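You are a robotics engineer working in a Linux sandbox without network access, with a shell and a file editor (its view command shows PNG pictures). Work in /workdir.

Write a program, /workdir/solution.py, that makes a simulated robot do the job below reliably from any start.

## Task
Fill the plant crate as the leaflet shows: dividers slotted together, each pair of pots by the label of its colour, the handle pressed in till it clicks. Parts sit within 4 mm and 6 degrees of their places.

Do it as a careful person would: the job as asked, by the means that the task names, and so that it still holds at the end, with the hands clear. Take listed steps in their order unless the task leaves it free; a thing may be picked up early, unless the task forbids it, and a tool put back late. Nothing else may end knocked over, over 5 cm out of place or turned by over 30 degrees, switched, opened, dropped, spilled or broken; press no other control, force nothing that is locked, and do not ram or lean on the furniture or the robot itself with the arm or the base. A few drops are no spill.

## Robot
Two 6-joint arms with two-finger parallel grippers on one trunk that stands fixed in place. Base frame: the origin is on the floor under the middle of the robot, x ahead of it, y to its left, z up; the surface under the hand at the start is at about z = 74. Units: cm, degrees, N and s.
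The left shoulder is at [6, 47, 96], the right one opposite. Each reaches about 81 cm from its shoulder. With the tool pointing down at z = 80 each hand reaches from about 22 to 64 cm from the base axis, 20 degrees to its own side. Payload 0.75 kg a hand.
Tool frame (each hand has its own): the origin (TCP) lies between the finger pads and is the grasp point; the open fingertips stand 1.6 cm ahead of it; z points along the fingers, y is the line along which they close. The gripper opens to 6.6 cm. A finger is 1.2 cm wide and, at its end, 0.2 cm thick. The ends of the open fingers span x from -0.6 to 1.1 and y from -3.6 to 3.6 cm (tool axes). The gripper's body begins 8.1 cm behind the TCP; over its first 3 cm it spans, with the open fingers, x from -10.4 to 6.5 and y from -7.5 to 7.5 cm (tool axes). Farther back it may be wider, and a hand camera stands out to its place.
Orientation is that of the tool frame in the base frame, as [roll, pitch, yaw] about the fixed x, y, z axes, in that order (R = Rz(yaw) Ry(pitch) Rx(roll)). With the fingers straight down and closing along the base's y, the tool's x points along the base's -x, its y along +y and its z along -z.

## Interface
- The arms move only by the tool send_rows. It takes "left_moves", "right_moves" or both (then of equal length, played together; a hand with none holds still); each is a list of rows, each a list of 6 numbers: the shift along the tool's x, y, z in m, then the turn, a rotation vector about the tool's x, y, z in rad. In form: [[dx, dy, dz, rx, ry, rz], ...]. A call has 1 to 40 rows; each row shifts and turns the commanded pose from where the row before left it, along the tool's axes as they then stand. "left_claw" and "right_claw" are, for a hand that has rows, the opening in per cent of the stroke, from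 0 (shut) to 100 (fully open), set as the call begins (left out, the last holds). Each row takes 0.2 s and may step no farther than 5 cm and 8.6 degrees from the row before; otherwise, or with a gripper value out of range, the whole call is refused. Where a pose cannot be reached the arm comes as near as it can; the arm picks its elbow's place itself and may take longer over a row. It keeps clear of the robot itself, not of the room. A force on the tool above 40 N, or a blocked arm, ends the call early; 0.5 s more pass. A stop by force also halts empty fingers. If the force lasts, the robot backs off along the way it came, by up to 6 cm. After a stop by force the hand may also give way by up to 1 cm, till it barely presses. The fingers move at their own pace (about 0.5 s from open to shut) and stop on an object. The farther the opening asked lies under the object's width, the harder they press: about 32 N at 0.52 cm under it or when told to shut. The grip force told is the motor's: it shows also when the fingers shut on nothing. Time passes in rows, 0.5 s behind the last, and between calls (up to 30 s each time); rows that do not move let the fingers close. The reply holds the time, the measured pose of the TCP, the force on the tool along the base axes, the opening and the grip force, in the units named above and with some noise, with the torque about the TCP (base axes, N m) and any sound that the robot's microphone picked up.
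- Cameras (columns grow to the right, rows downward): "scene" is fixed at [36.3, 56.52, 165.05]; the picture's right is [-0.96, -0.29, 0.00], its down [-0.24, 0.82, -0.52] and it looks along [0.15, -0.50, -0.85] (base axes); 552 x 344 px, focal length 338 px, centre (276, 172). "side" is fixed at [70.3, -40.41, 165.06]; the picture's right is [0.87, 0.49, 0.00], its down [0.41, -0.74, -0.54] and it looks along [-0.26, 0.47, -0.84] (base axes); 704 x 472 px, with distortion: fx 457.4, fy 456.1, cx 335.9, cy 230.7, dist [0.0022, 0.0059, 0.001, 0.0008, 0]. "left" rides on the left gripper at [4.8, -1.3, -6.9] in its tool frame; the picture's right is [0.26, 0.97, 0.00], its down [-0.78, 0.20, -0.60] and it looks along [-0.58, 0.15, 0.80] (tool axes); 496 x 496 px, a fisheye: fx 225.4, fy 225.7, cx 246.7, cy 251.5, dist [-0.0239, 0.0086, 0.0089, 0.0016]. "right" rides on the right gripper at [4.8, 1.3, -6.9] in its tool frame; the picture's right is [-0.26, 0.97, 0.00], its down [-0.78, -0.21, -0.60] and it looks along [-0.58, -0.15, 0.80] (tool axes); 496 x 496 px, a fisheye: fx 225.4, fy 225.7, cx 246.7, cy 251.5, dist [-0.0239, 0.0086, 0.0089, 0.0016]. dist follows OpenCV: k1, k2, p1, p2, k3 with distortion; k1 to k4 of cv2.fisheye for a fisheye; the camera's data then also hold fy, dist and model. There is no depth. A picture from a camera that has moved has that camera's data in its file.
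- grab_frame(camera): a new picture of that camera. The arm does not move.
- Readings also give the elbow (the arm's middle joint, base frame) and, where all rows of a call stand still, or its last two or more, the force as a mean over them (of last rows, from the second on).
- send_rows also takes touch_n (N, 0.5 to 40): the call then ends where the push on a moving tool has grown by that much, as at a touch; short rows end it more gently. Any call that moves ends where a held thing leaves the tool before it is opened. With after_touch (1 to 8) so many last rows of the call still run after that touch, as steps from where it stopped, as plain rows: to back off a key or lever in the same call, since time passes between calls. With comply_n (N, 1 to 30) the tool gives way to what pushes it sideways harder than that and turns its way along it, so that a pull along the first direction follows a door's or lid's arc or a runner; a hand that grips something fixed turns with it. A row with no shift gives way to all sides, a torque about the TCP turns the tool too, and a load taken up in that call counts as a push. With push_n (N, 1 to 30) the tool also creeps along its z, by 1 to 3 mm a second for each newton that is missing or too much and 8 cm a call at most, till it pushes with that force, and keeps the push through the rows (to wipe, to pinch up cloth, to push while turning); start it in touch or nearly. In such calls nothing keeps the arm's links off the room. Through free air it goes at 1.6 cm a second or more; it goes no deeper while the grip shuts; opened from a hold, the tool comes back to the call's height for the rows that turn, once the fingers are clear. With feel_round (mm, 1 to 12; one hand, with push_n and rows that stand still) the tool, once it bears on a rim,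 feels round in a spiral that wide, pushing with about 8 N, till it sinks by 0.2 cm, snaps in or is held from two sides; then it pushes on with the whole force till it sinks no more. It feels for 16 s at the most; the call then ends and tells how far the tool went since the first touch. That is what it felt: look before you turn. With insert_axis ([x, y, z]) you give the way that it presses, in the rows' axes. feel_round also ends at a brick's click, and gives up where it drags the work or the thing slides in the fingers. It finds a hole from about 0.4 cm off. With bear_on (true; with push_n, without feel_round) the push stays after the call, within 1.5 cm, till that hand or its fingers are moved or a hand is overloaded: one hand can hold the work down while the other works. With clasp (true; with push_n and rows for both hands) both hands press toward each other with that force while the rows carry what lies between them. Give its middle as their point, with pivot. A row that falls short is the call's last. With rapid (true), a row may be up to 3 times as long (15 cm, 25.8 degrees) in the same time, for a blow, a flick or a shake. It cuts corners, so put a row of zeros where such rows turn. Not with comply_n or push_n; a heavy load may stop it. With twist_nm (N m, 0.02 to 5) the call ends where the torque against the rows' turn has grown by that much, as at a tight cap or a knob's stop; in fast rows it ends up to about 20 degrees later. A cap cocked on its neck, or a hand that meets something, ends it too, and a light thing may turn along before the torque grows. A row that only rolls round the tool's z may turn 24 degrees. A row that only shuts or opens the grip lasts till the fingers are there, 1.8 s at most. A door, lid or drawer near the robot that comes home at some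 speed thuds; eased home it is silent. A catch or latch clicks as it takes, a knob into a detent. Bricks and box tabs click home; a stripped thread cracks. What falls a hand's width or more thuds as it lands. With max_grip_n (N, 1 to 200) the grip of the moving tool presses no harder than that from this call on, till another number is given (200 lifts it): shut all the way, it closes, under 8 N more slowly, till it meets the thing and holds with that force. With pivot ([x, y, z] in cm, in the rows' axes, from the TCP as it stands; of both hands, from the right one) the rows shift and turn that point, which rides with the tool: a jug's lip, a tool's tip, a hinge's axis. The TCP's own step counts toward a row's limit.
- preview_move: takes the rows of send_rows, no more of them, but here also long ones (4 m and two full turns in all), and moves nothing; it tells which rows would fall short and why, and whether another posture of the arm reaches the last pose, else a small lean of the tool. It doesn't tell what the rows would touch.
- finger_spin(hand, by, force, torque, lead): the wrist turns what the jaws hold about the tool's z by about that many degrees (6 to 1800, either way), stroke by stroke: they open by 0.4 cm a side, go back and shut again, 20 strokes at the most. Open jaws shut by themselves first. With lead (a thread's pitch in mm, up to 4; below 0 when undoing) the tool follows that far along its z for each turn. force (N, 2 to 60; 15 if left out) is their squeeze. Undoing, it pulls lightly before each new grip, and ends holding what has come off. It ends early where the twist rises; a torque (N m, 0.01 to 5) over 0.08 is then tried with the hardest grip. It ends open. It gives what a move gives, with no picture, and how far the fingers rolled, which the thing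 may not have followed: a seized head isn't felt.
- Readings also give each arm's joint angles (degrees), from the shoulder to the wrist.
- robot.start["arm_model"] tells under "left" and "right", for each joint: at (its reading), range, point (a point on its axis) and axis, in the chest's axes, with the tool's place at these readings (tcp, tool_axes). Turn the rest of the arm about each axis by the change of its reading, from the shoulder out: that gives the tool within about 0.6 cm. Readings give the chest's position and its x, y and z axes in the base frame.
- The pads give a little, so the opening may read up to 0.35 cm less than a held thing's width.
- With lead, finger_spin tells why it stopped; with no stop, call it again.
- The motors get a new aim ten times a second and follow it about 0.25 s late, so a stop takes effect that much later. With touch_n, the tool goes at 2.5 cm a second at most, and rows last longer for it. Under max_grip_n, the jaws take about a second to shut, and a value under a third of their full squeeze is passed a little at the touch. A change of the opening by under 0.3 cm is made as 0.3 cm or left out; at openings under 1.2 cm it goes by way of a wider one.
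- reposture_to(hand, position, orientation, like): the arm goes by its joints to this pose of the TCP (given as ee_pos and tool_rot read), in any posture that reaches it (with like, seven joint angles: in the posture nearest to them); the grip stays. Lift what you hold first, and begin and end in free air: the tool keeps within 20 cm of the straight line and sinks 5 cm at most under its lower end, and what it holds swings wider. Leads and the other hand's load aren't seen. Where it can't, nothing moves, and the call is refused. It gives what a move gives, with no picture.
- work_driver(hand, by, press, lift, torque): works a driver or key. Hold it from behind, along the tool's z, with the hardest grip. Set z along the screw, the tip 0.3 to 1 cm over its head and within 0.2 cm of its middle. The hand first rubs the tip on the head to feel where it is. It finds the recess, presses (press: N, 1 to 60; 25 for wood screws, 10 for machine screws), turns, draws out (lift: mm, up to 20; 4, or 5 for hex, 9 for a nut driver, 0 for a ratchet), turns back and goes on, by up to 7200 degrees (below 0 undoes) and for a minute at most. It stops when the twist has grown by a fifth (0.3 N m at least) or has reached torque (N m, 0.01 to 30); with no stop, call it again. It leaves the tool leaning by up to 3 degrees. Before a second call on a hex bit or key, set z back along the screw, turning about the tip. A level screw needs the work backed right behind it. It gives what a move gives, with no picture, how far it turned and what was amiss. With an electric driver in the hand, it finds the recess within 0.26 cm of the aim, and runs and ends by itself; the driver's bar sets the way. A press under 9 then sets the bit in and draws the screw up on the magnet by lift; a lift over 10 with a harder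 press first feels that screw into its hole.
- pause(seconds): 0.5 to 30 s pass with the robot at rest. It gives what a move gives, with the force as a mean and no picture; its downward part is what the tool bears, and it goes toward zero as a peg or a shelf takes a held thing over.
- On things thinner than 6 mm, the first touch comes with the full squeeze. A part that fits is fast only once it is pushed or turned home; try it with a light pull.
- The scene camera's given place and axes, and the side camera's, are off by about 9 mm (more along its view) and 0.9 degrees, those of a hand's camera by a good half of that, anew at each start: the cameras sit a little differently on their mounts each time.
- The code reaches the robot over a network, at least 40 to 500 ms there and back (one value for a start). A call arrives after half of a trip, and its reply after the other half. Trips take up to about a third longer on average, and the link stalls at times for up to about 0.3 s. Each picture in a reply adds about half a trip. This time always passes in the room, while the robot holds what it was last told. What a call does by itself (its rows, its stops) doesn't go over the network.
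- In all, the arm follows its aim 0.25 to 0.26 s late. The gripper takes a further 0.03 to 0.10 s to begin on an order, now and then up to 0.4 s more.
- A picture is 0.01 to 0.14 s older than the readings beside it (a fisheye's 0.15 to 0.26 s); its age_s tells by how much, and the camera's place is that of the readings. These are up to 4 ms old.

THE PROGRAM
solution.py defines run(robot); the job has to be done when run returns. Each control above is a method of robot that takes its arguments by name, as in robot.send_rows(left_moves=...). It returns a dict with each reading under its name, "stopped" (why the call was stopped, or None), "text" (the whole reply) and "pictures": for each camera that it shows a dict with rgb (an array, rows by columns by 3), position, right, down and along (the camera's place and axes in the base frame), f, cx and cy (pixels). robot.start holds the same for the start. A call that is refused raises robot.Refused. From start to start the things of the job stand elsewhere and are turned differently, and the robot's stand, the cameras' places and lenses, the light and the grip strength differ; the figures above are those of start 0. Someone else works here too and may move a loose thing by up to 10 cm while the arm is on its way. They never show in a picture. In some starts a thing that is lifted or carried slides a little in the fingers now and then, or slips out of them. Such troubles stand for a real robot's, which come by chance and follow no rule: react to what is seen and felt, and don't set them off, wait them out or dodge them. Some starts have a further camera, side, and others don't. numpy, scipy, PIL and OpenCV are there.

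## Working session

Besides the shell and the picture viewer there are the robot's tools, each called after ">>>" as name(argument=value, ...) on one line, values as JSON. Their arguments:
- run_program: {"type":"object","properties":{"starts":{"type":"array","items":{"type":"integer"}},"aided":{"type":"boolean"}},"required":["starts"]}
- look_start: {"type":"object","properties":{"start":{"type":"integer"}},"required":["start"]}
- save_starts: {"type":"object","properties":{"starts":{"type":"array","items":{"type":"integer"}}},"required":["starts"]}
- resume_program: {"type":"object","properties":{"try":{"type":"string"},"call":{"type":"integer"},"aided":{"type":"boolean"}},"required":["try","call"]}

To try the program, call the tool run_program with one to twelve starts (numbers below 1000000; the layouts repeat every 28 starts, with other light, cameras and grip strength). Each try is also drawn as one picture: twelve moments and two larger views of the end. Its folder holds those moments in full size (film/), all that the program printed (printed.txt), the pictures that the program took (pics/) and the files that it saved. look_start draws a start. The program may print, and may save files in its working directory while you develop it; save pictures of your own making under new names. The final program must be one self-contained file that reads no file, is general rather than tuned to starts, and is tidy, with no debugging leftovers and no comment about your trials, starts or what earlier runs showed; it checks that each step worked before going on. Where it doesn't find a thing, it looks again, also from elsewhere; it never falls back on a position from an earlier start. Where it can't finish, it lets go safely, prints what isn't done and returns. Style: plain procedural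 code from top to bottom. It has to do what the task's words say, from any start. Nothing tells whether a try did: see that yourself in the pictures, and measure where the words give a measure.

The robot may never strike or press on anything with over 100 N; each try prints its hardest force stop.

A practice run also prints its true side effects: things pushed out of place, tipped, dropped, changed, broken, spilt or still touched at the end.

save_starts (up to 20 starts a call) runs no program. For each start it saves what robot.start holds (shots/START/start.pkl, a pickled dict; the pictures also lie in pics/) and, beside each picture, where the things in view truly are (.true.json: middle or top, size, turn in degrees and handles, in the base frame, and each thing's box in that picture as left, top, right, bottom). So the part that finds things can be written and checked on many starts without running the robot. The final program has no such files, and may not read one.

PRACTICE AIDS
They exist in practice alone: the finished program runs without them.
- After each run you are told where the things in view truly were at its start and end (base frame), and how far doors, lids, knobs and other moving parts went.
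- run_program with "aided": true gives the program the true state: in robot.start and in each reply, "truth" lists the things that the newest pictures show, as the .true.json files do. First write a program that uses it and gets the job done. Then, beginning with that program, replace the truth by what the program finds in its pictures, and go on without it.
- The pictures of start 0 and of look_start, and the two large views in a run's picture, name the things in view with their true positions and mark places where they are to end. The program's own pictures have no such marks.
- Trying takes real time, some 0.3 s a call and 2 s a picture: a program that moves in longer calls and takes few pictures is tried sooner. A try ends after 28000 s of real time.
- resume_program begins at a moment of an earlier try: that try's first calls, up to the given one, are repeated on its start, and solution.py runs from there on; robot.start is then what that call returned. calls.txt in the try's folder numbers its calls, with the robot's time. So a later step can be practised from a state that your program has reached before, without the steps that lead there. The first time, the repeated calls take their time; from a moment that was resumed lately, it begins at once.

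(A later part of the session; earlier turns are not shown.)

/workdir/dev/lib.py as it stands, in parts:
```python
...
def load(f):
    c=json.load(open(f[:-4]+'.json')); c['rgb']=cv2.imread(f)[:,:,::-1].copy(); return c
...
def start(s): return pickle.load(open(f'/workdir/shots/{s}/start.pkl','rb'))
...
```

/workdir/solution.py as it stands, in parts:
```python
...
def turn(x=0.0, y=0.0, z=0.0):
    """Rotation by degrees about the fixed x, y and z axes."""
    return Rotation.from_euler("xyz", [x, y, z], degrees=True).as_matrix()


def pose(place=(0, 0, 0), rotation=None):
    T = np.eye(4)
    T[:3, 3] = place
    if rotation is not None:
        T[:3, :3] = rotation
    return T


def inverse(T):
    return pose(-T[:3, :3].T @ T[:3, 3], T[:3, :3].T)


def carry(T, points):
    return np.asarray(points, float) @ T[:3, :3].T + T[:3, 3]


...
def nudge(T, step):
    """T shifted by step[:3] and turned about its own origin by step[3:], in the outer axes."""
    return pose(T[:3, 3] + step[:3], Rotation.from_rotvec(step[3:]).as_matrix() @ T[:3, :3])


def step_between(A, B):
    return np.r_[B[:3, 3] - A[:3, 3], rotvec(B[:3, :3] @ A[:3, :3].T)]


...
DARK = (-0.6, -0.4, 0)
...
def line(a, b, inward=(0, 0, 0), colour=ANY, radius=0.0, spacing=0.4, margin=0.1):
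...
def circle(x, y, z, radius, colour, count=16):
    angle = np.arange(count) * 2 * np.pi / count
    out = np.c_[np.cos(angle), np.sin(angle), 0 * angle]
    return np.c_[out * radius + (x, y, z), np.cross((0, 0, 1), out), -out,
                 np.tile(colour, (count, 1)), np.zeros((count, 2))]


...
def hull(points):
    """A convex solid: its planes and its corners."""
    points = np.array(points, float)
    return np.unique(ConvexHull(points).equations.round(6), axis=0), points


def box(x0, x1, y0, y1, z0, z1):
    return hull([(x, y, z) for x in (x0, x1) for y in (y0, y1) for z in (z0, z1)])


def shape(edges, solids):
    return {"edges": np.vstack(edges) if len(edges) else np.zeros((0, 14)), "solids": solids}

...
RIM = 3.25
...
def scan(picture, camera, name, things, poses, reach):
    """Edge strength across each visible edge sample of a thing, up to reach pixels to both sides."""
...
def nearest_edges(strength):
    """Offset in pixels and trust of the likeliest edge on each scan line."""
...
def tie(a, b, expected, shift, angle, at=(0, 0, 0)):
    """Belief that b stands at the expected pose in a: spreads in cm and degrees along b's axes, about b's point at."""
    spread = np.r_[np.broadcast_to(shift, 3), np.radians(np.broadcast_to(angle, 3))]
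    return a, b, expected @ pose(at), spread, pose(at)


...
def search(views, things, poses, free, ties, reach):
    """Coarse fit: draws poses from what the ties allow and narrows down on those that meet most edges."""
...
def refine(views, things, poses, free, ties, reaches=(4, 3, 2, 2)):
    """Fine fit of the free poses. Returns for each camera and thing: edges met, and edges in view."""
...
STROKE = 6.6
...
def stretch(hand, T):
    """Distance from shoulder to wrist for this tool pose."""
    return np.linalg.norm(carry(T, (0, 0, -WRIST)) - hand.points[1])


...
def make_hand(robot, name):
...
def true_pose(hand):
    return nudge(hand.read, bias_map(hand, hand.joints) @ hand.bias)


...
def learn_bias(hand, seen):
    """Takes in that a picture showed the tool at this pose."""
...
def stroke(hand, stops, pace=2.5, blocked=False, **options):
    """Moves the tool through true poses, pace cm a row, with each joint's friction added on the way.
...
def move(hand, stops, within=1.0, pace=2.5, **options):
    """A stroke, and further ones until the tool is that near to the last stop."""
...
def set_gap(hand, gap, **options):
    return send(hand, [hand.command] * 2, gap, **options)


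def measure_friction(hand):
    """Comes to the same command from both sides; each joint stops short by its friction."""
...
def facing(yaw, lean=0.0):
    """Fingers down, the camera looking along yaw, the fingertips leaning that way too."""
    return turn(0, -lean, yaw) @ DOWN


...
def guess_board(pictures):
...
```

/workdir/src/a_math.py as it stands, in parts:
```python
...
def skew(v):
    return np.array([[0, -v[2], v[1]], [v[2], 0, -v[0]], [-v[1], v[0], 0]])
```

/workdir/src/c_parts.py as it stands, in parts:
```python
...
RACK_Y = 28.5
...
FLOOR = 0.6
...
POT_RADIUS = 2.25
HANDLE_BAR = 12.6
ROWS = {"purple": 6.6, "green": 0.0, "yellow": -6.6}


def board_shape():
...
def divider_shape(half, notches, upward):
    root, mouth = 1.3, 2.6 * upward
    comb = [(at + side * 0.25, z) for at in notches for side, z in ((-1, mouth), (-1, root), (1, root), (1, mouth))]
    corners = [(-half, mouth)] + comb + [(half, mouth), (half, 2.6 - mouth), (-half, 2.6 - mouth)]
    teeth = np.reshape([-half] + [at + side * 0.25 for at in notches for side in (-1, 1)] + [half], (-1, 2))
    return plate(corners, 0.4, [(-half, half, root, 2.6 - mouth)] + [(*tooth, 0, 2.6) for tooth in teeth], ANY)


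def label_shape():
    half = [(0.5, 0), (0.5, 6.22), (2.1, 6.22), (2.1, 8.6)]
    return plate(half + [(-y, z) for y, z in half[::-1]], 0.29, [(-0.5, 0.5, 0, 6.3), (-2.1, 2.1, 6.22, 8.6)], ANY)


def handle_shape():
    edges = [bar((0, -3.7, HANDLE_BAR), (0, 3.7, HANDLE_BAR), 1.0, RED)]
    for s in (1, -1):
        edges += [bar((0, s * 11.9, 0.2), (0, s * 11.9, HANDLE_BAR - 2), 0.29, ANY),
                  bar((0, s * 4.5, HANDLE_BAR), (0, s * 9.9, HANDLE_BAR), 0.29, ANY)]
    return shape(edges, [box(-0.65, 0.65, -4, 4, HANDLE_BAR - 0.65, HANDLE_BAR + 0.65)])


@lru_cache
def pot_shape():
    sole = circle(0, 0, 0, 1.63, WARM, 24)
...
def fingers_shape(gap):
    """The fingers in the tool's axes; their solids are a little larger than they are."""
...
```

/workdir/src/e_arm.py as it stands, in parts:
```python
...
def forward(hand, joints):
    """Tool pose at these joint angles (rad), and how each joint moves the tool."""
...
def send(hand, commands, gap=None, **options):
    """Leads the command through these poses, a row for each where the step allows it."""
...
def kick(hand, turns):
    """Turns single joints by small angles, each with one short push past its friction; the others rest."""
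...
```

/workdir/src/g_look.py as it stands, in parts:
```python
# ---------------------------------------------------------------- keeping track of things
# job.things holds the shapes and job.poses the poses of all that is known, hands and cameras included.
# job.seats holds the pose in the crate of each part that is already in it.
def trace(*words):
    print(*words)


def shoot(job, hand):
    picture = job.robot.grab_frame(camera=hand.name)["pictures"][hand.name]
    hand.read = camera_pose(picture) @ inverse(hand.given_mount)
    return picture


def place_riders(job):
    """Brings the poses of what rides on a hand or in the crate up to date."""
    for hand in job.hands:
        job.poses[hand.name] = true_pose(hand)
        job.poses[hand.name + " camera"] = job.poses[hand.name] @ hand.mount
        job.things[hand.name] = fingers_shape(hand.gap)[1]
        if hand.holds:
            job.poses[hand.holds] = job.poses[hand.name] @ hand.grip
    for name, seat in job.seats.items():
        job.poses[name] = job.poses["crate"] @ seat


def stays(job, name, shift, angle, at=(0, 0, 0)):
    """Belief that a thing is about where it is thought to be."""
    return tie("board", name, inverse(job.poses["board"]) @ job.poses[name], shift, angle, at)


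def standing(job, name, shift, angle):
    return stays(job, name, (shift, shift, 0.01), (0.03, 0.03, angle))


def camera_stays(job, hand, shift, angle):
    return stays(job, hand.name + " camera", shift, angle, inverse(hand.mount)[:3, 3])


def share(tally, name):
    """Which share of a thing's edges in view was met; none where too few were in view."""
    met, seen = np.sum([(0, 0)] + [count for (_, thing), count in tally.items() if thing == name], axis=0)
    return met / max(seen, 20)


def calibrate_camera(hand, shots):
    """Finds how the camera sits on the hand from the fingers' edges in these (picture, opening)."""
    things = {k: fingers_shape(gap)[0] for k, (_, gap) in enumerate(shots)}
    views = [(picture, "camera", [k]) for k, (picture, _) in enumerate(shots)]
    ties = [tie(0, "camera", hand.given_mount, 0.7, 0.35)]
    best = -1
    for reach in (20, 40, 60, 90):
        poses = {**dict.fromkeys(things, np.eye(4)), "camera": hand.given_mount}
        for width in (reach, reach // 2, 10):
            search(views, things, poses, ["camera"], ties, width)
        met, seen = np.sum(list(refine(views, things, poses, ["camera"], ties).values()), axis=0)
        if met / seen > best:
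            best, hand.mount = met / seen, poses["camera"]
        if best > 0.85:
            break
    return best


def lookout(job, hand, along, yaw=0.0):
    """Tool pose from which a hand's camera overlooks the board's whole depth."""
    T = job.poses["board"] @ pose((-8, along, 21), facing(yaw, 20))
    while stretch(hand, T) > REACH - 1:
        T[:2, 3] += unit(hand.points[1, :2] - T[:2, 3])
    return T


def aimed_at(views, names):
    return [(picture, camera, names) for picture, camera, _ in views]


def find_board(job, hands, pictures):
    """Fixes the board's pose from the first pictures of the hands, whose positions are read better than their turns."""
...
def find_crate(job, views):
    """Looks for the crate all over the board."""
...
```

View /workdir/dev/m1.png

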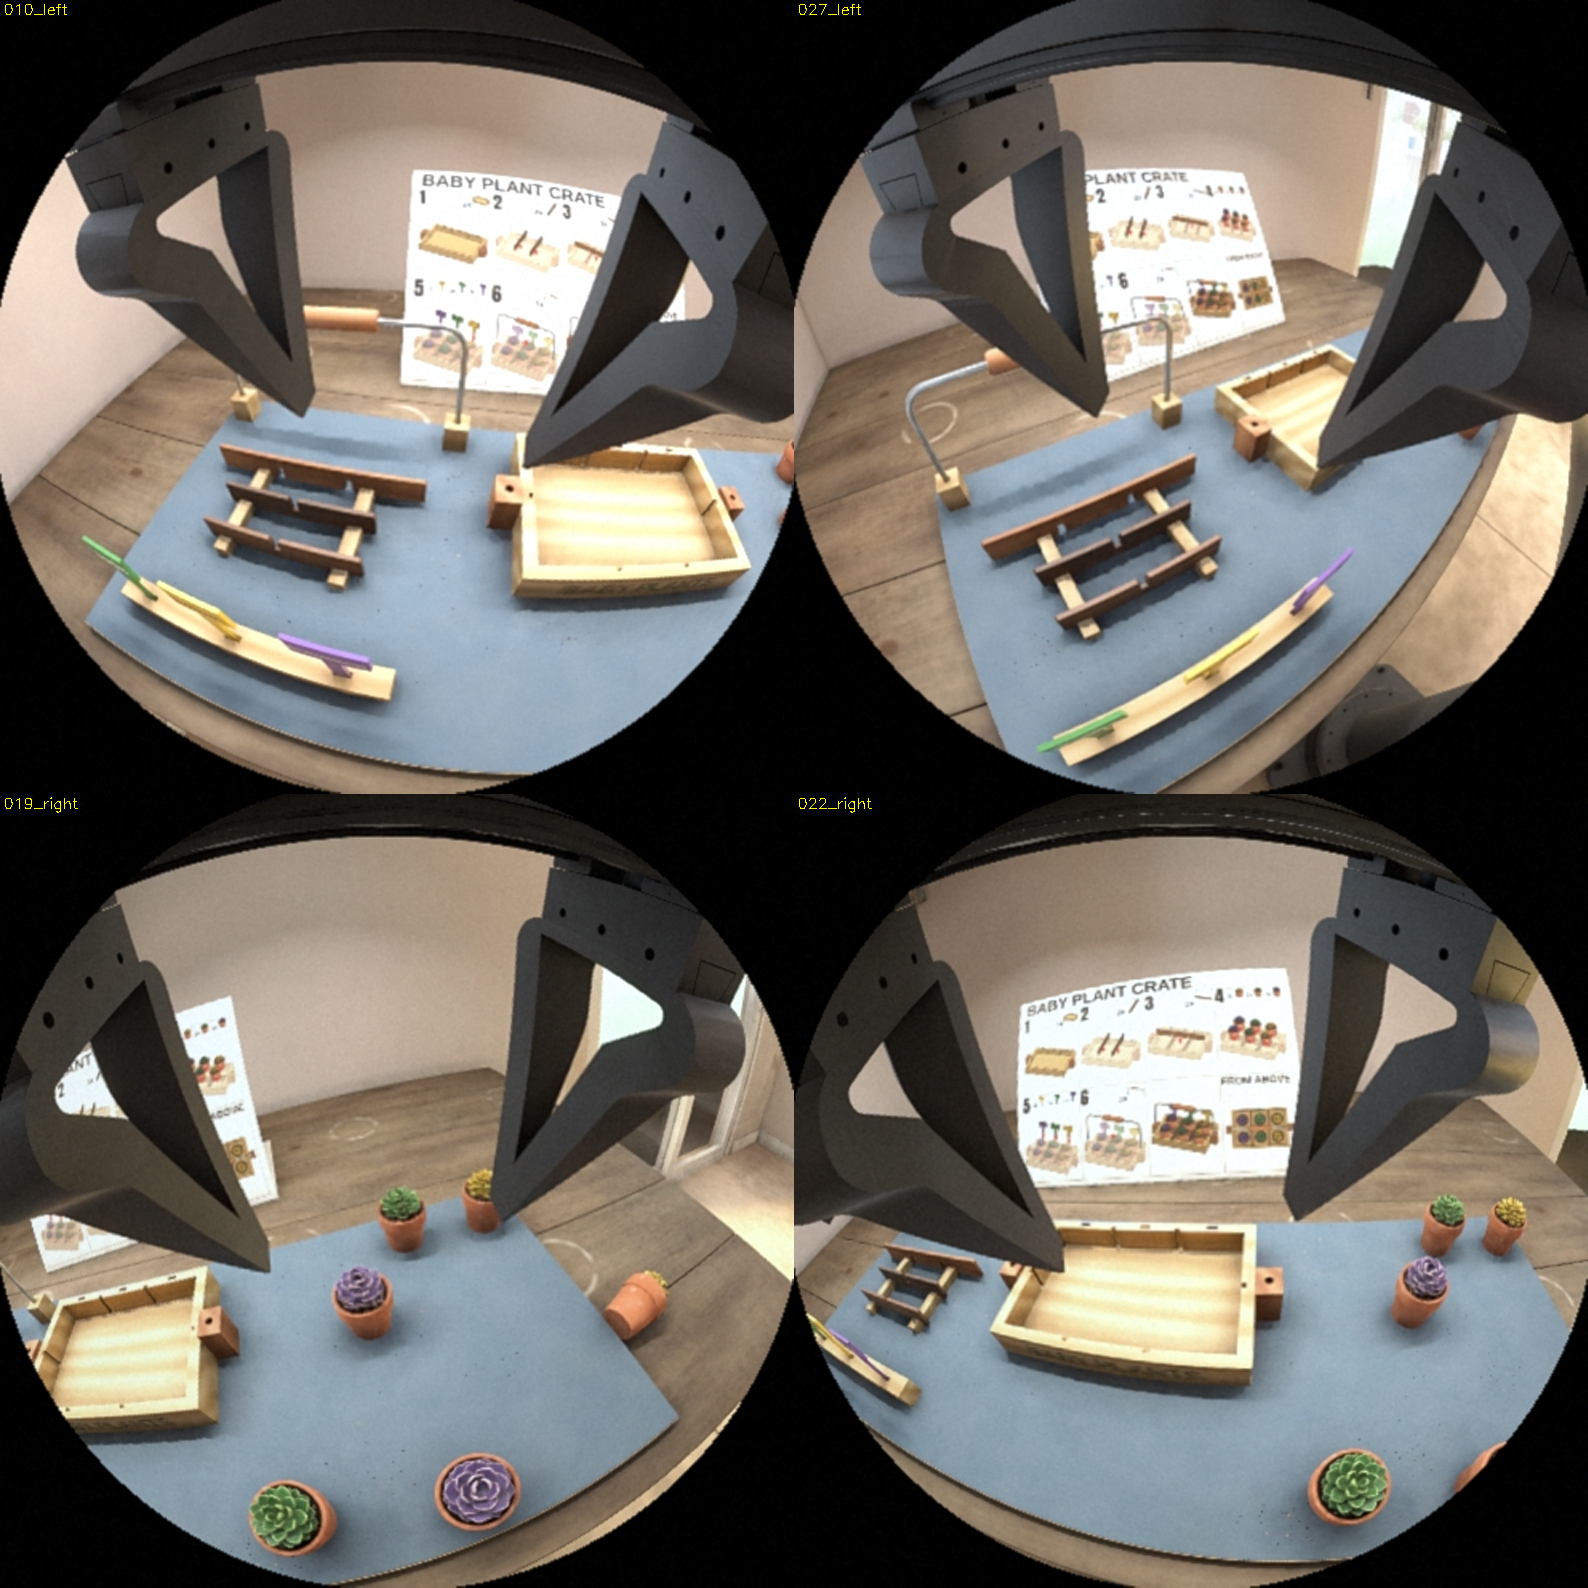

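```bash
cd /workdir; python3 - <<'EOF'
import re
p='src/c_parts.py'; s=open(p).read()
a=s.index('@lru_cache\ndef fingers_shape')
s=s[:a]+'''def finger_edges(gap):
    """The edges of the fingers that their camera sees, in the tool's axes."""
    edges = []
    for s in (1, -1):
        y = s * gap / 2
        edges += [line((0.775, y, TIP), (-0.207, y, TIP), (0, 0, -1), DARK, spacing=0.15, margin=0.15),
                  line((-0.207, y, TIP), (-2.23, y + s * 0.557, -4), (1, 0, 0), DARK, spacing=0.3, margin=0.2),
                  line((0.775, y + s * 0.2, TIP), (1.523, y + s * 1.756, -2), (0, -s, 0), DARK,
                       spacing=0.25, margin=0.2)]
    return shape(edges, [])


def gripper_shape(gap, tool):
    """Solids a little larger than the gripper, whose tool frame is at this pose."""
    slices = ((-0.35, 0.9, 0.35, 1.8), (-1.6, 1.7, 1.9, -2), (-2.4, 2.6, 4.2, -4), (-2.4, 2.6, 4.2, -8.1))
    pieces = [[(x, s * (gap / 2 + out), z) for x0, x1, thick, z in pair for x in (x0, x1) for out in (-0.05, thick)]
              for s in (1, -1) for pair in (slices[:2], slices[1:])]
    return shape([], [hull(carry(tool, points)) for points in pieces + [box(-10.4, 3, -7.5, 7.5, -14, -7.6)[1]]])

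'''
s=s.replace('HANDLE_BAR = 12.6\n','HANDLE_BAR = 12.6\nTIP = 1.664\n')
open(p,'w').write(s)
p='src/g_look.py'; s=open(p).read()
s=s.replace('''        job.poses[hand.name] = true_pose(hand)
        job.poses[hand.name + " camera"] = job.poses[hand.name] @ hand.mount
        job.things[hand.name] = fingers_shape(hand.gap)[1]
        if hand.holds:
            job.poses[hand.holds] = job.poses[hand.name] @ hand.grip
''','''        job.poses[hand.name] = true_pose(hand) @ hand.mount
        job.things[hand.name] = gripper_shape(hand.gap, inverse(hand.mount))
        if hand.holds:
            job.poses[hand.holds] = true_pose(hand) @ hand.grip
''')
s=s.replace('hand.name + " camera"','hand.name').replace('fingers_shape(gap)[0]','finger_edges(gap)')
s=s.replace('of all that is known, hands and cameras included.',"of all that is known; a hand's pose is its camera's.")
open(p,'w').write(s)
EOF
cat > src/h_track.py <<'EOF'
def gripped(job, hand, shift, angle):
    """Belief that a held part lies flat between the fingers, where it may have slid and swung."""
    roll = angle if hand.holds == "handle" else 0.4
    return tie(hand.name, hand.holds, inverse(hand.mount) @ hand.grip, (shift, 0.04, shift), (roll, angle, 0.4),
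               inverse(hand.grip))


def look(job, hands, loose=(), slip=1.0):
    """Takes a picture with each of these hands, and fits to them their poses, the crate, what the hands hold
    and the loose things, each given as a belief. Returns the share of each thing's edges that was met."""
    things, poses = job.things, job.poses
    job.views = views = [(shoot(job, hand), hand.name, ["board", "crate"]) for hand in hands]
    place_riders(job)
    ties = [camera_stays(job, hand, 0.3, 0.9) for hand in hands] + [standing(job, "crate", 0.3, 1)]
    for view, belief in zip(views, ties):
        search([view], things, poses, [view[1]], [belief], 18)
    holders = [hand for hand in hands if hand.holds]
    for hand in holders:
        poses[hand.holds] = poses[hand.name] @ inverse(hand.mount) @ hand.grip
    loose = list(loose) + [gripped(job, hand, 0.15 * slip, 1.5 * slip) for hand in holders]
    for belief in ties[-1:] + loose:
        reach = int(np.clip(50 * belief[3][:3].max(), 8, 40))
        search(aimed_at(views, [belief[1]]), things, poses, [belief[1]], [belief], reach)
    ties += loose
    free = [belief[1] for belief in ties]
    tally = refine(aimed_at(views, ["board"] + free[len(hands):]), things, poses, free, ties, (5, 3, 2, 2))
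    met = {name: share(tally, name) for name in things}
    for hand in hands:
        tool = poses[hand.name] @ inverse(hand.mount)
        if hand.holds and met[hand.holds] > 0.35:
            hand.grip = inverse(tool) @ poses[hand.holds]
        learn_bias(hand, tool)
    place_riders(job)
    trace_look(job, tally)
    return met


def rack_parts():
    """The parts in the rack: shape, and pose on the board."""
    parts = {"long divider": (divider_shape(10, (-3.3, 3.3), False), pose((5, RACK_Y, 0.3))),
             "handle": (handle_shape(), pose((12.98, RACK_Y, 0.4), turn(y=-1.6)))}
    for name, x in (("first short divider", -3), ("second short divider", 1)):
        parts[name] = (divider_shape(6.7, (0,), True), pose((x, RACK_Y, 0.3)))
    for k in range(3):
        parts[f"label {k + 1}"] = (label_shape(), pose((-11, RACK_Y + 7.5 * (k - 1), 0.3)))
    return parts


def racked(job, name):
    return stays(job, name, (0.05, 0.25, 0.02), (0.3, 1.0, 0.3))


def survey(robot):
    """Gets to know the arms and cameras, the board, the rack and the crate."""
    job = SimpleNamespace(robot=robot, hands=[make_hand(robot, name) for name in ("left", "right")],
                          things={"board": board_shape()}, seats={}, pots={}, views=[],
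                          poses={"board": guess_board(robot.start["pictures"].values())})
    pictures = []
    for hand, along in zip(job.hands, (18, -25)):
        shots = [(robot.start["pictures"][hand.name], hand.gap)]
        move(hand, [lookout(job, hand, along)])
        measure_friction(hand)
        for gap in (1.0, 4.4, STROKE):
            set_gap(hand, gap)
            shots.append((shoot(job, hand), hand.gap))
        met = calibrate_camera(hand, shots)
        trace(hand.name, "cal", round(met, 2), "friction", np.degrees(hand.friction))
        pictures.append(shots[-1][0])
    met = find_board(job, job.hands, pictures)
    for name, (form, place) in rack_parts().items():
        job.things[name], job.poses[name] = form, job.poses["board"] @ place
    job.views = [(picture, hand.name, []) for picture, hand in zip(pictures, job.hands)]
    trace("board", round(met, 2), "crate", round(find_crate(job, job.views), 2))
    return job


EOF
cat > dev/harness.py <<'EOF'

# ---- development harness
import pickle,time,os
np.set_printoptions(suppress=True,linewidth=220,precision=2)
DEG=np.array([1,1,1,57.3,57.3,57.3]); MM=np.array([10,10,10,57.3,57.3,57.3])
class Counted:
    def __init__(s,robot,n=0): s.robot,s.n,s.start,s.Refused,s.last=robot,n,robot.start,robot.Refused,robot.start
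    def __getattr__(s,k):
        f=getattr(s.robot,k)
        def g(**a):
            r=f(**a); s.n+=1; s.last=r
            if r.get('truth'): s.truth=r['truth']
            if r.get('stopped'): print('  STOP',s.n,r['stopped'])
            for key in r:
                if 'sound' in key or 'reach' in key: print('  KEY',s.n,key,r[key])
            return r
        return g
def draw(pic,cam,things,poses,names=None,s=2):
    im=cv2.resize(pic['rgb'][:,:,::-1],None,fx=s,fy=s,interpolation=cv2.INTER_CUBIC)
    for n in names or things:
        if not len(things[n]['edges']): continue
        l=scan(pic,cam,n,things,poses,2)
        if l is None: continue
        o,t=nearest_edges(l['strength'])
        for (u,v),oo,tt in zip(l['uv'],o,t):
            cv2.circle(im,(int((u+.5)*s*16-8),int((v+.5)*s*16-8)),int(7*s),(0,255,0) if abs(oo)<.9 and tt>.3 else (0,0,255),-1,cv2.LINE_AA,4)
    return im
def frozen(job):
    hands=[SimpleNamespace(**{k:v for k,v in vars(h).items() if k!='robot'}) for h in job.hands]
    d={k:v for k,v in vars(job).items() if k not in('robot','hands','views')}
    d['views']=[({k:v for k,v in p.items() if k!='smooth'},c,n) for p,c,n in job.views]
    return dict(d,hands=hands,n=job.robot.n)
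VERB=1
def trace_look(job,tally):
    if VERB: print(f'  look {job.robot.n}',' '.join(f'{c[0]}:{n.split()[0][:5]} {a}/{b}' for (c,n),(a,b) in tally.items()))
    pickle.dump(frozen(job),open(f'look_{job.robot.n:03d}.pkl','wb'))
def checkpoint(job):
    pickle.dump(frozen(job),open(f'look_{job.robot.n:03d}.pkl','wb')); print('checkpoint',job.robot.n)
def thaw(robot,path):
    d=pickle.load(open(path,'rb')); robot=Counted(robot,d.pop('n')); job=SimpleNamespace(**d,robot=robot)
    for h in job.hands: h.robot=robot
    return job
def true_of(job,word): return [(t['centre'],t['yaw'],t['tilt']) for t in getattr(job.robot,'truth',[]) if word in t['name']]
EOF
cat > mk.sh <<'EOF'
#!/bin/sh
# mk.sh experiment.py
cd /workdir; cat src/[a-y]_*.py dev/harness.py "$@" > solution.py; python3 -m py_compile solution.py
EOF
chmod +x mk.sh
cat > dev/x3.py <<'EOF'
def run(robot):
    robot=Counted(robot); job=survey(robot); L,R=job.hands; checkpoint(job)
    B=job.poses['board']; name='first short divider'
    look(job,[L,R],[racked(job,n) for n in rack_parts()])
    grip=pose((0,1.8,0.9),facing(-90,10))@pose((-0.28,0,-TIP))
    up=lambda T,h: nudge(T,np.r_[0,0,h,0,0,0])
    G=job.poses[name]@grip
    move(L,[up(G,14),up(G,5)],gap=2.4)
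    look(job,[L],[racked(job,name)]); G=job.poses[name]@grip
    move(L,[up(G,2.3)],0.3,pace=1); look(job,[L],[racked(job,name)]); G=job.poses[name]@grip; print(step_between(up(G,2.3),true_pose(L))*MM)
    move(L,[G],0.3,pace=0.6); look(job,[L],[racked(job,name)]); G=job.poses[name]@grip; print(step_between(G,true_pose(L))*MM)
    robot.grab_frame(camera='scene')
    checkpoint(job)
    r=set_gap(L,0); print(r['text']); look(job,[L],[racked(job,name)]); print(step_between(G,true_pose(L))*MM)
    L.holds,L.grip=name,inverse(true_pose(L))@job.poses[name]; g0=L.grip
    stroke(L,[up(true_pose(L),2),up(true_pose(L),14)],[0.6,2.5]); look(job,[L]); print('grip',step_between(g0,L.grip)*MM)
    seat=pose((0,-3.3,FLOOR),turn(z=90))
    stroke(R,[job.poses['crate']@pose((-8,-19,13),facing(65,30))])
    T=job.poses['crate']@seat@inverse(L.grip); print('stretch',stretch(L,T))
    move(L,[up(T,14),up(T,4.5)]); look(job,[L,R]); print('grip',step_between(g0,L.grip)*MM)
    for k in range(3):
        T=job.poses['crate']@seat@inverse(L.grip)
        stroke(L,[up(T,3.3)],0.5); look(job,[L,R]); print('grip',step_between(g0,L.grip)*MM,'off',step_between(seat,inverse(job.poses['crate'])@job.poses[name])*MM)
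    robot.grab_frame(camera='scene'); checkpoint(job)
    print(true_of(job,'short'),true_of(job,'plant crate'))
EOF
./mk.sh dev/x3.py
```

```text
(no output)
```

>>> run_program(starts=[12], aided=true)

```text
start 12: the program ran to its end; ended at 64 s after 48 calls; force stops 0; side effects: crate short is still touched; picture: runs/013_start12/film.png
truly, at the start (base frame, cm): short divider middle [39.5, 38.3, 76.8], turned -90.0 degrees; short divider middle [43.5, 38.3, 76.8], turned -90.0 degrees; long divider middle [47.5, 38.3, 76.8], turned -90.0 degrees; potted purple pup middle [53.0, -25.5, 78.3], turned -4.0 degrees; potted purple pup middle [28.1, -8.6, 78.3], turned -30.0 degrees; purple label middle [31.5, 30.8, 79.8], turned -90.0 degrees; potted green pup middle [29.1, 19.5, 78.3], turned -25.0 degrees; potted green pup middle [53.0, -16.5, 78.3], turned 113.0 degrees; green label middle [31.5, 45.8, 79.8], turned -90.0 degrees; potted yellow pup middle [44.2, -10.7, 78.3], turned 43.0 degrees; potted yellow pup middle [29.5, -27.5, 78.3], turned -102.0 degrees; yellow label middle [31.5, 38.3, 79.8], turned -90.0 degrees; crate handle middle [55.3, 38.3, 82.4], turned -90.0 degrees; plant crate middle [47.0, 9.8, 77.1], turned -90.0 degrees; blue potting board middle [42.5, 9.8, 76.1], turned -90.0 degrees; crate leaflet middle [71.9, 20.6, 87.3], turned -87.0 degrees
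truly, at the end (base frame, cm): short divider middle [46.9, 6.6, 80.2], turned 0.0 degrees; short divider middle [43.5, 38.3, 76.8], turned -90.0 degrees; long divider middle [47.5, 38.3, 76.8], turned -90.0 degrees; potted purple pup middle [53.0, -25.5, 78.3], turned -4.0 degrees; potted purple pup middle [28.1, -8.6, 78.3], turned -30.0 degrees; purple label middle [31.5, 30.8, 79.8], turned -90.0 degrees; potted green pup middle [29.1, 19.5, 78.3], turned -26.0 degrees; potted green pup middle [53.0, -16.5, 78.3], turned 113.0 degrees; green label middle [31.5, 45.8, 79.8], turned -90.0 degrees; potted yellow pup middle [44.2, -10.7, 78.3], turned 42.0 degrees; potted yellow pup middle [29.5, -27.5, 78.3], turned -102.0 degrees; yellow label middle [31.5, 38.3, 79.8], turned -90.0 degrees; crate handle middle [55.3, 38.3, 82.4], turned -90.0 degrees; plant crate middle [47.0, 9.8, 77.1], turned -90.0 degrees; blue potting board middle [42.5, 9.8, 76.1], turned -90.0 degrees; crate leaflet middle [71.9, 20.6, 87.3], turned -87.0 degrees
left cal 0.91 friction [0.2  0.95 0.6  0.15 0.4  0.15]
right cal 0.98 friction [0.25 1.2  0.55 0.25 0.15 0.25]
board 0.33 crate 0.51
checkpoint 20
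  look 22 l:board 232/291 l:crate 288/297 l:long 289/307 l:handl 56/110 l:first 178/216 l:secon 183/217 l:label 126/133 l:label 119/133 l:label 107/135 r:board 35/127 r:crate 69/348 r:long 37/73 r:handl 7/19
  look 24 l:board 108/147 l:crate 86/119 l:first 175/198
  look 27 l:board 87/130 l:crate 81/119 l:first 156/178
[-0.95  1.02 -0.12  0.09 -0.05  0.23]
  look 29 l:board 62/99 l:crate 71/112 l:first 149/182
[-1.02  0.97 -0.17 -0.03 -0.12 -0.01]
checkpoint 30
time: 41.8
left_ee_pos: [39.44, 40.32, 78.06]
left_tool_rot: [178.6, 10.2, 89.9]
left_contact_force: [-1.6, 0.8, 0.0]
left_mean force: [-1.04, 0.56, -0.14]
left_ft_torque: [-0.02, 0.14, 0.0]
left_finger_gap: 0.3
left_gripper_force: 32.9
left_joint angles: [5.5, 19.8, 0.0, 124.9, 17.9, 34.2, -99.3]
left_elbow: [21.7, 45.51, 122.19]
right_ee_pos: [37.47, -16.46, 95.65]
right_tool_rot: [-179.4, 19.6, -176.9]
right_contact_force: [0.6, 1.5, -1.1]
right_mean force: [0.82, 1.18, -0.09]
right_ft_torque: [0.01, 0.07, -0.02]
right_finger_gap: 6.59
right_gripper_force: 0.2
right_joint angles: [50.8, 9.7, 0.0, 99.9, -17.4, 58.5, 55.3]
right_elbow: [12.89, -38.51, 124.61]
left joints allow a turn about the tool's z of: [70.0, -270.0]
chest position: [-0.0, 0.0, 96.02]
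chest axes: [[1.0, 0.0, 0.0], [0.0, 1.0, 0.0], [0.0, 0.0, 1.0]]
  look 32 l:board 56/82 l:first 58/70
[-0.58  1.18 -0.   -0.02 -0.18  0.03]
  look 34 l:board 246/310 l:first 65/74
grip [-0.14 -0.06 -0.28  0.09 -0.58  0.09]
stretch 54.331456404780155
  look 38 l:board 50/90 l:crate 230/232 l:first 65/71 r:board 15/72 r:crate 81/233 r:first 140/205
grip [-0.42 -0.2  -2.11  0.09 -1.43  0.08]
  look 41 l:board 45/76 l:crate 197/202 l:first 68/74 r:board 15/67 r:crate 156/202 r:first 157/208
grip [-0.15 -0.19 -1.1  -0.07 -0.34 -0.02] off [ 1.11  0.44 28.56  0.07  0.97  0.31]
  look 44 l:board 46/77 l:crate 180/189 l:first 69/75 r:board 17/69 r:crate 162/198 r:first 134/179
grip [-0.09 -0.15 -1.15 -0.11 -0.15 -0.02] off [-1.99  0.5  28.63  0.46  0.74 -0.17]
  look 47 l:board 47/79 l:crate 189/200 l:first 68/74 r:board 19/74 r:crate 163/199 r:first 134/180
grip [-0.1  -0.13 -1.16 -0.13 -0.23 -0.02] off [-0.91  0.5  32.38 -0.12 -0.05 -0.  ]
checkpoint 48
[([46.9, 6.6, 80.2], 0.0, 1), ([43.5, 38.3, 76.8], -90.0, 0)] [([47.0, 9.8, 77.1], -90.0, 0)]
```

```bash
cd /workdir/dev; cat >> lib.py <<'EOF'
exec(compile(open('/workdir/dev/harness.py').read(),'harness','exec'))
def rundir(n): return sorted(glob.glob(f'/workdir/runs/{n}*'))[-1] if '_' not in n else sorted(glob.glob(f'/workdir/runs/{n.split("_")[0]}*_start{n.split("_")[1]}'))[-1]
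def job_at(run,n): return thaw(SimpleNamespace(start=None,Refused=None),f'{rundir(run)}/look_{int(n):03d}.pkl')
EOF
cat > show.py <<'EOF'
# show.py run n[:cam][:x0,y0,x1,y1] ... [-s scale] [-c cols] [-raw]   (crop in the turned picture)
from lib import *
import sys
a=sys.argv[1:]; s=2; cols=2; raw=False
if '-s' in a: i=a.index('-s'); s=float(a[i+1]); del a[i:i+2]
if '-c' in a: i=a.index('-c'); cols=int(a[i+1]); del a[i:i+2]
if '-raw' in a: a.remove('-raw'); raw=True
ims=[]
for w in a[1:]:
    w=w.split(':'); job=job_at(a[0],w[0])
    for p,c,_ in job.views:
        if len(w)>1 and w[1] and c[0]!=w[1]: continue
        im=(cv2.resize(p['rgb'][:,:,::-1],None,fx=s,fy=s,interpolation=cv2.INTER_CUBIC) if raw else draw(p,c,job.things,job.poses,s=s))[::-1,::-1]
        x0,y0,x1,y1=[int(float(v)*s) for v in (w[2].split(',') if len(w)>2 else (0,100,496,496))]
        im=im[y0:y1,x0:x1].copy(); cv2.putText(im,f'{w[0]} {c}',(3,14),0,0.5,(0,255,255),1); ims.append(im)
H=max(i.shape[0] for i in ims);W=max(i.shape[1] for i in ims)
ims=[np.pad(i,((0,H-i.shape[0]),(0,W-i.shape[1]),(0,0))) for i in ims]; cols=min(cols,len(ims))
while len(ims)%cols: ims.append(ims[0]*0)
cv2.imwrite('/workdir/dev/m1.png',np.vstack([np.hstack(ims[i:i+cols]) for i in range(0,len(ims),cols)]))
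EOF
python3 show.py 013 22 47 -s 1.8
```

```text
(no output)
```

View /workdir/dev/m1.png

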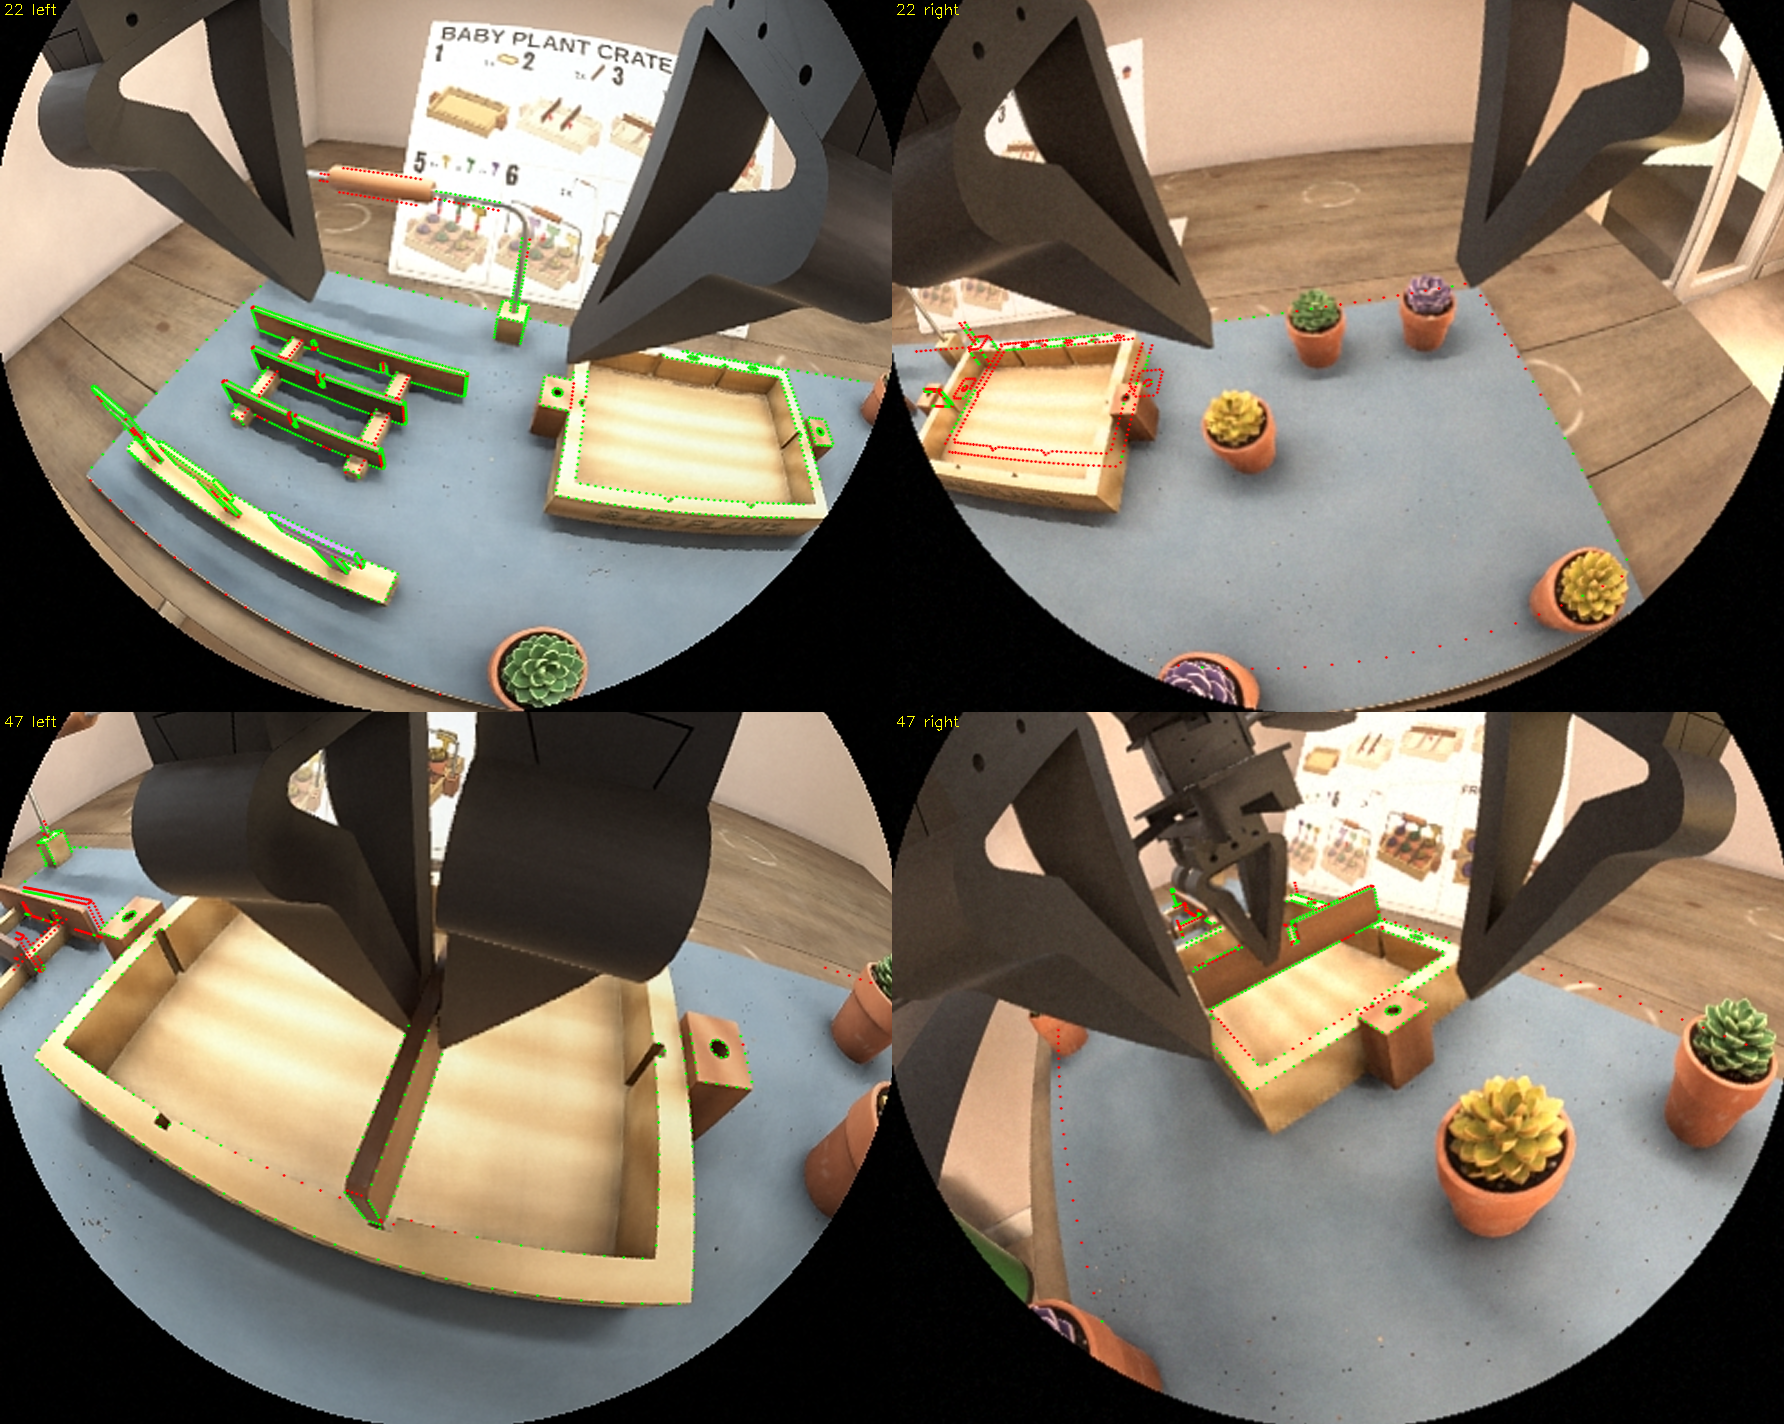

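```bash
cd /workdir/dev; python3 show.py 013 22:l:30,340,190,480 22:l:160,170,320,310 47:r:130,170,290,310 47:l:130,300,290,440 24:l:170,230,330,370 27:l:170,230,330,370 -s 3.6 -c 3 -raw
```

```text
(no output)
```

View /workdir/dev/m1.png

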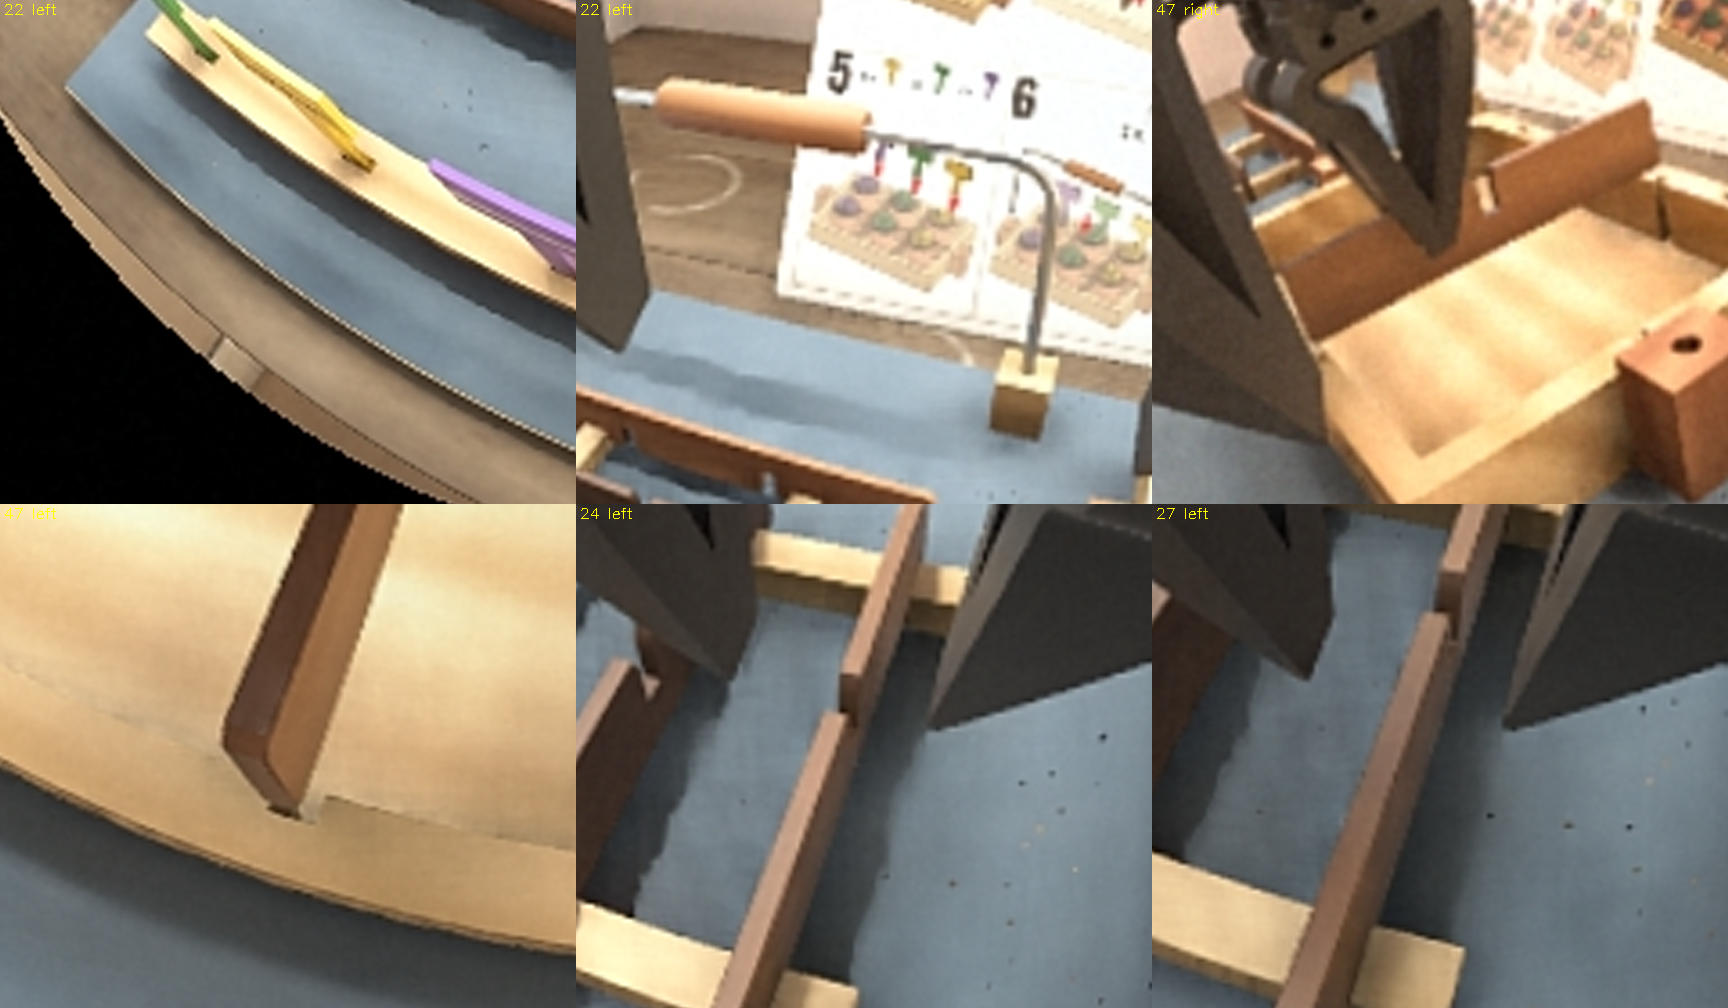

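```bash
cd /workdir; cat > dev/x4.py <<'EOF'
def turns_toward(job, hand, target, feet):
    J = forward(hand, hand.joints)[1][:, [0, 1, 4, 5]]
    now = carry(job.poses[hand.holds], feet)
    weight = (target[:3, :3] * (1, 0.6, 0.3)).T
    A = np.vstack([weight @ (J[:3] - skew(p - hand.read[:3, 3]) @ J[3:]) for p in now])
    b = ((carry(target, feet) - now) @ weight.T).ravel()
    turns = np.zeros(6)
    turns[[0, 1, 4, 5]] = np.linalg.solve(A.T @ A + 0.3 * np.eye(4), A.T @ b)
    return turns
def lower(hand, angle, rows=4):
    J=forward(hand,hand.joints)[1][:,1]; f=hand.friction[1]*np.sign(angle); c=hand.command
    send(hand,[nudge(c,J*(f+angle*k/rows)) for k in range(1,rows+1)]+[nudge(c,J*(f+angle))]*2+[nudge(c,J*angle)])
    hand.aim, hand.sag = hand.read, step_between(hand.read, hand.command)
def run(robot):
    global VERB; VERB=0
    job=thaw(robot,'/workdir/runs/013_start12/look_048.pkl'); L,R=job.hands; name=L.holds
    seat=pose((0,-3.3,FLOOR),turn(z=90)); feet=np.array([(0,6.7,0),(0,-6.7,0)])
    def report(tag):
        rel=inverse(job.poses['crate'])@job.poses[name]
        print(tag,job.robot.n,'feet',((carry(rel,feet)-carry(seat,feet))*10).ravel().round(1),'grip',(L.grip[:3,3]*10).round(1))
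    for k in range(7):
        look(job,[L,R] if k%2==0 else [L]); report('hover')
        t=turns_toward(job,L,job.poses['crate']@pose((0,0,RIM-FLOOR))@seat,feet); down=t[1]; t[1]=0
        t[np.abs(t)*np.array([55,55,30,10,20,7])<0.015]=0
        print('   want',np.degrees(t),'down',np.degrees(down).round(2))
        if not t.any(): break
        b=L.read; kick(L,t); print('   done',np.degrees(np.linalg.solve(forward(L,L.joints)[1],step_between(b,L.read))),'kicks',np.degrees(L.kicks[:,[0,4,5]]).ravel())
    checkpoint(job)
    b=L.read; lower(L,down+np.sign(down)*0.006); print('   done',np.degrees(np.linalg.solve(forward(L,L.joints)[1],step_between(b,L.read)))); look(job,[L,R]); report('in')
    print(true_of(job,'short')[0],true_of(job,'plant crate'))
    T=job.poses['crate']@pose((0,0,-0.2))@seat@inverse(L.grip); r=stroke(L,[T],0.4,True); look(job,[L,R]); report('down'); print(r['left_mean force'])
    print(true_of(job,'short')[0],true_of(job,'plant crate')); checkpoint(job)
EOF
./mk.sh dev/x4.py
```

```text
(no output)
```

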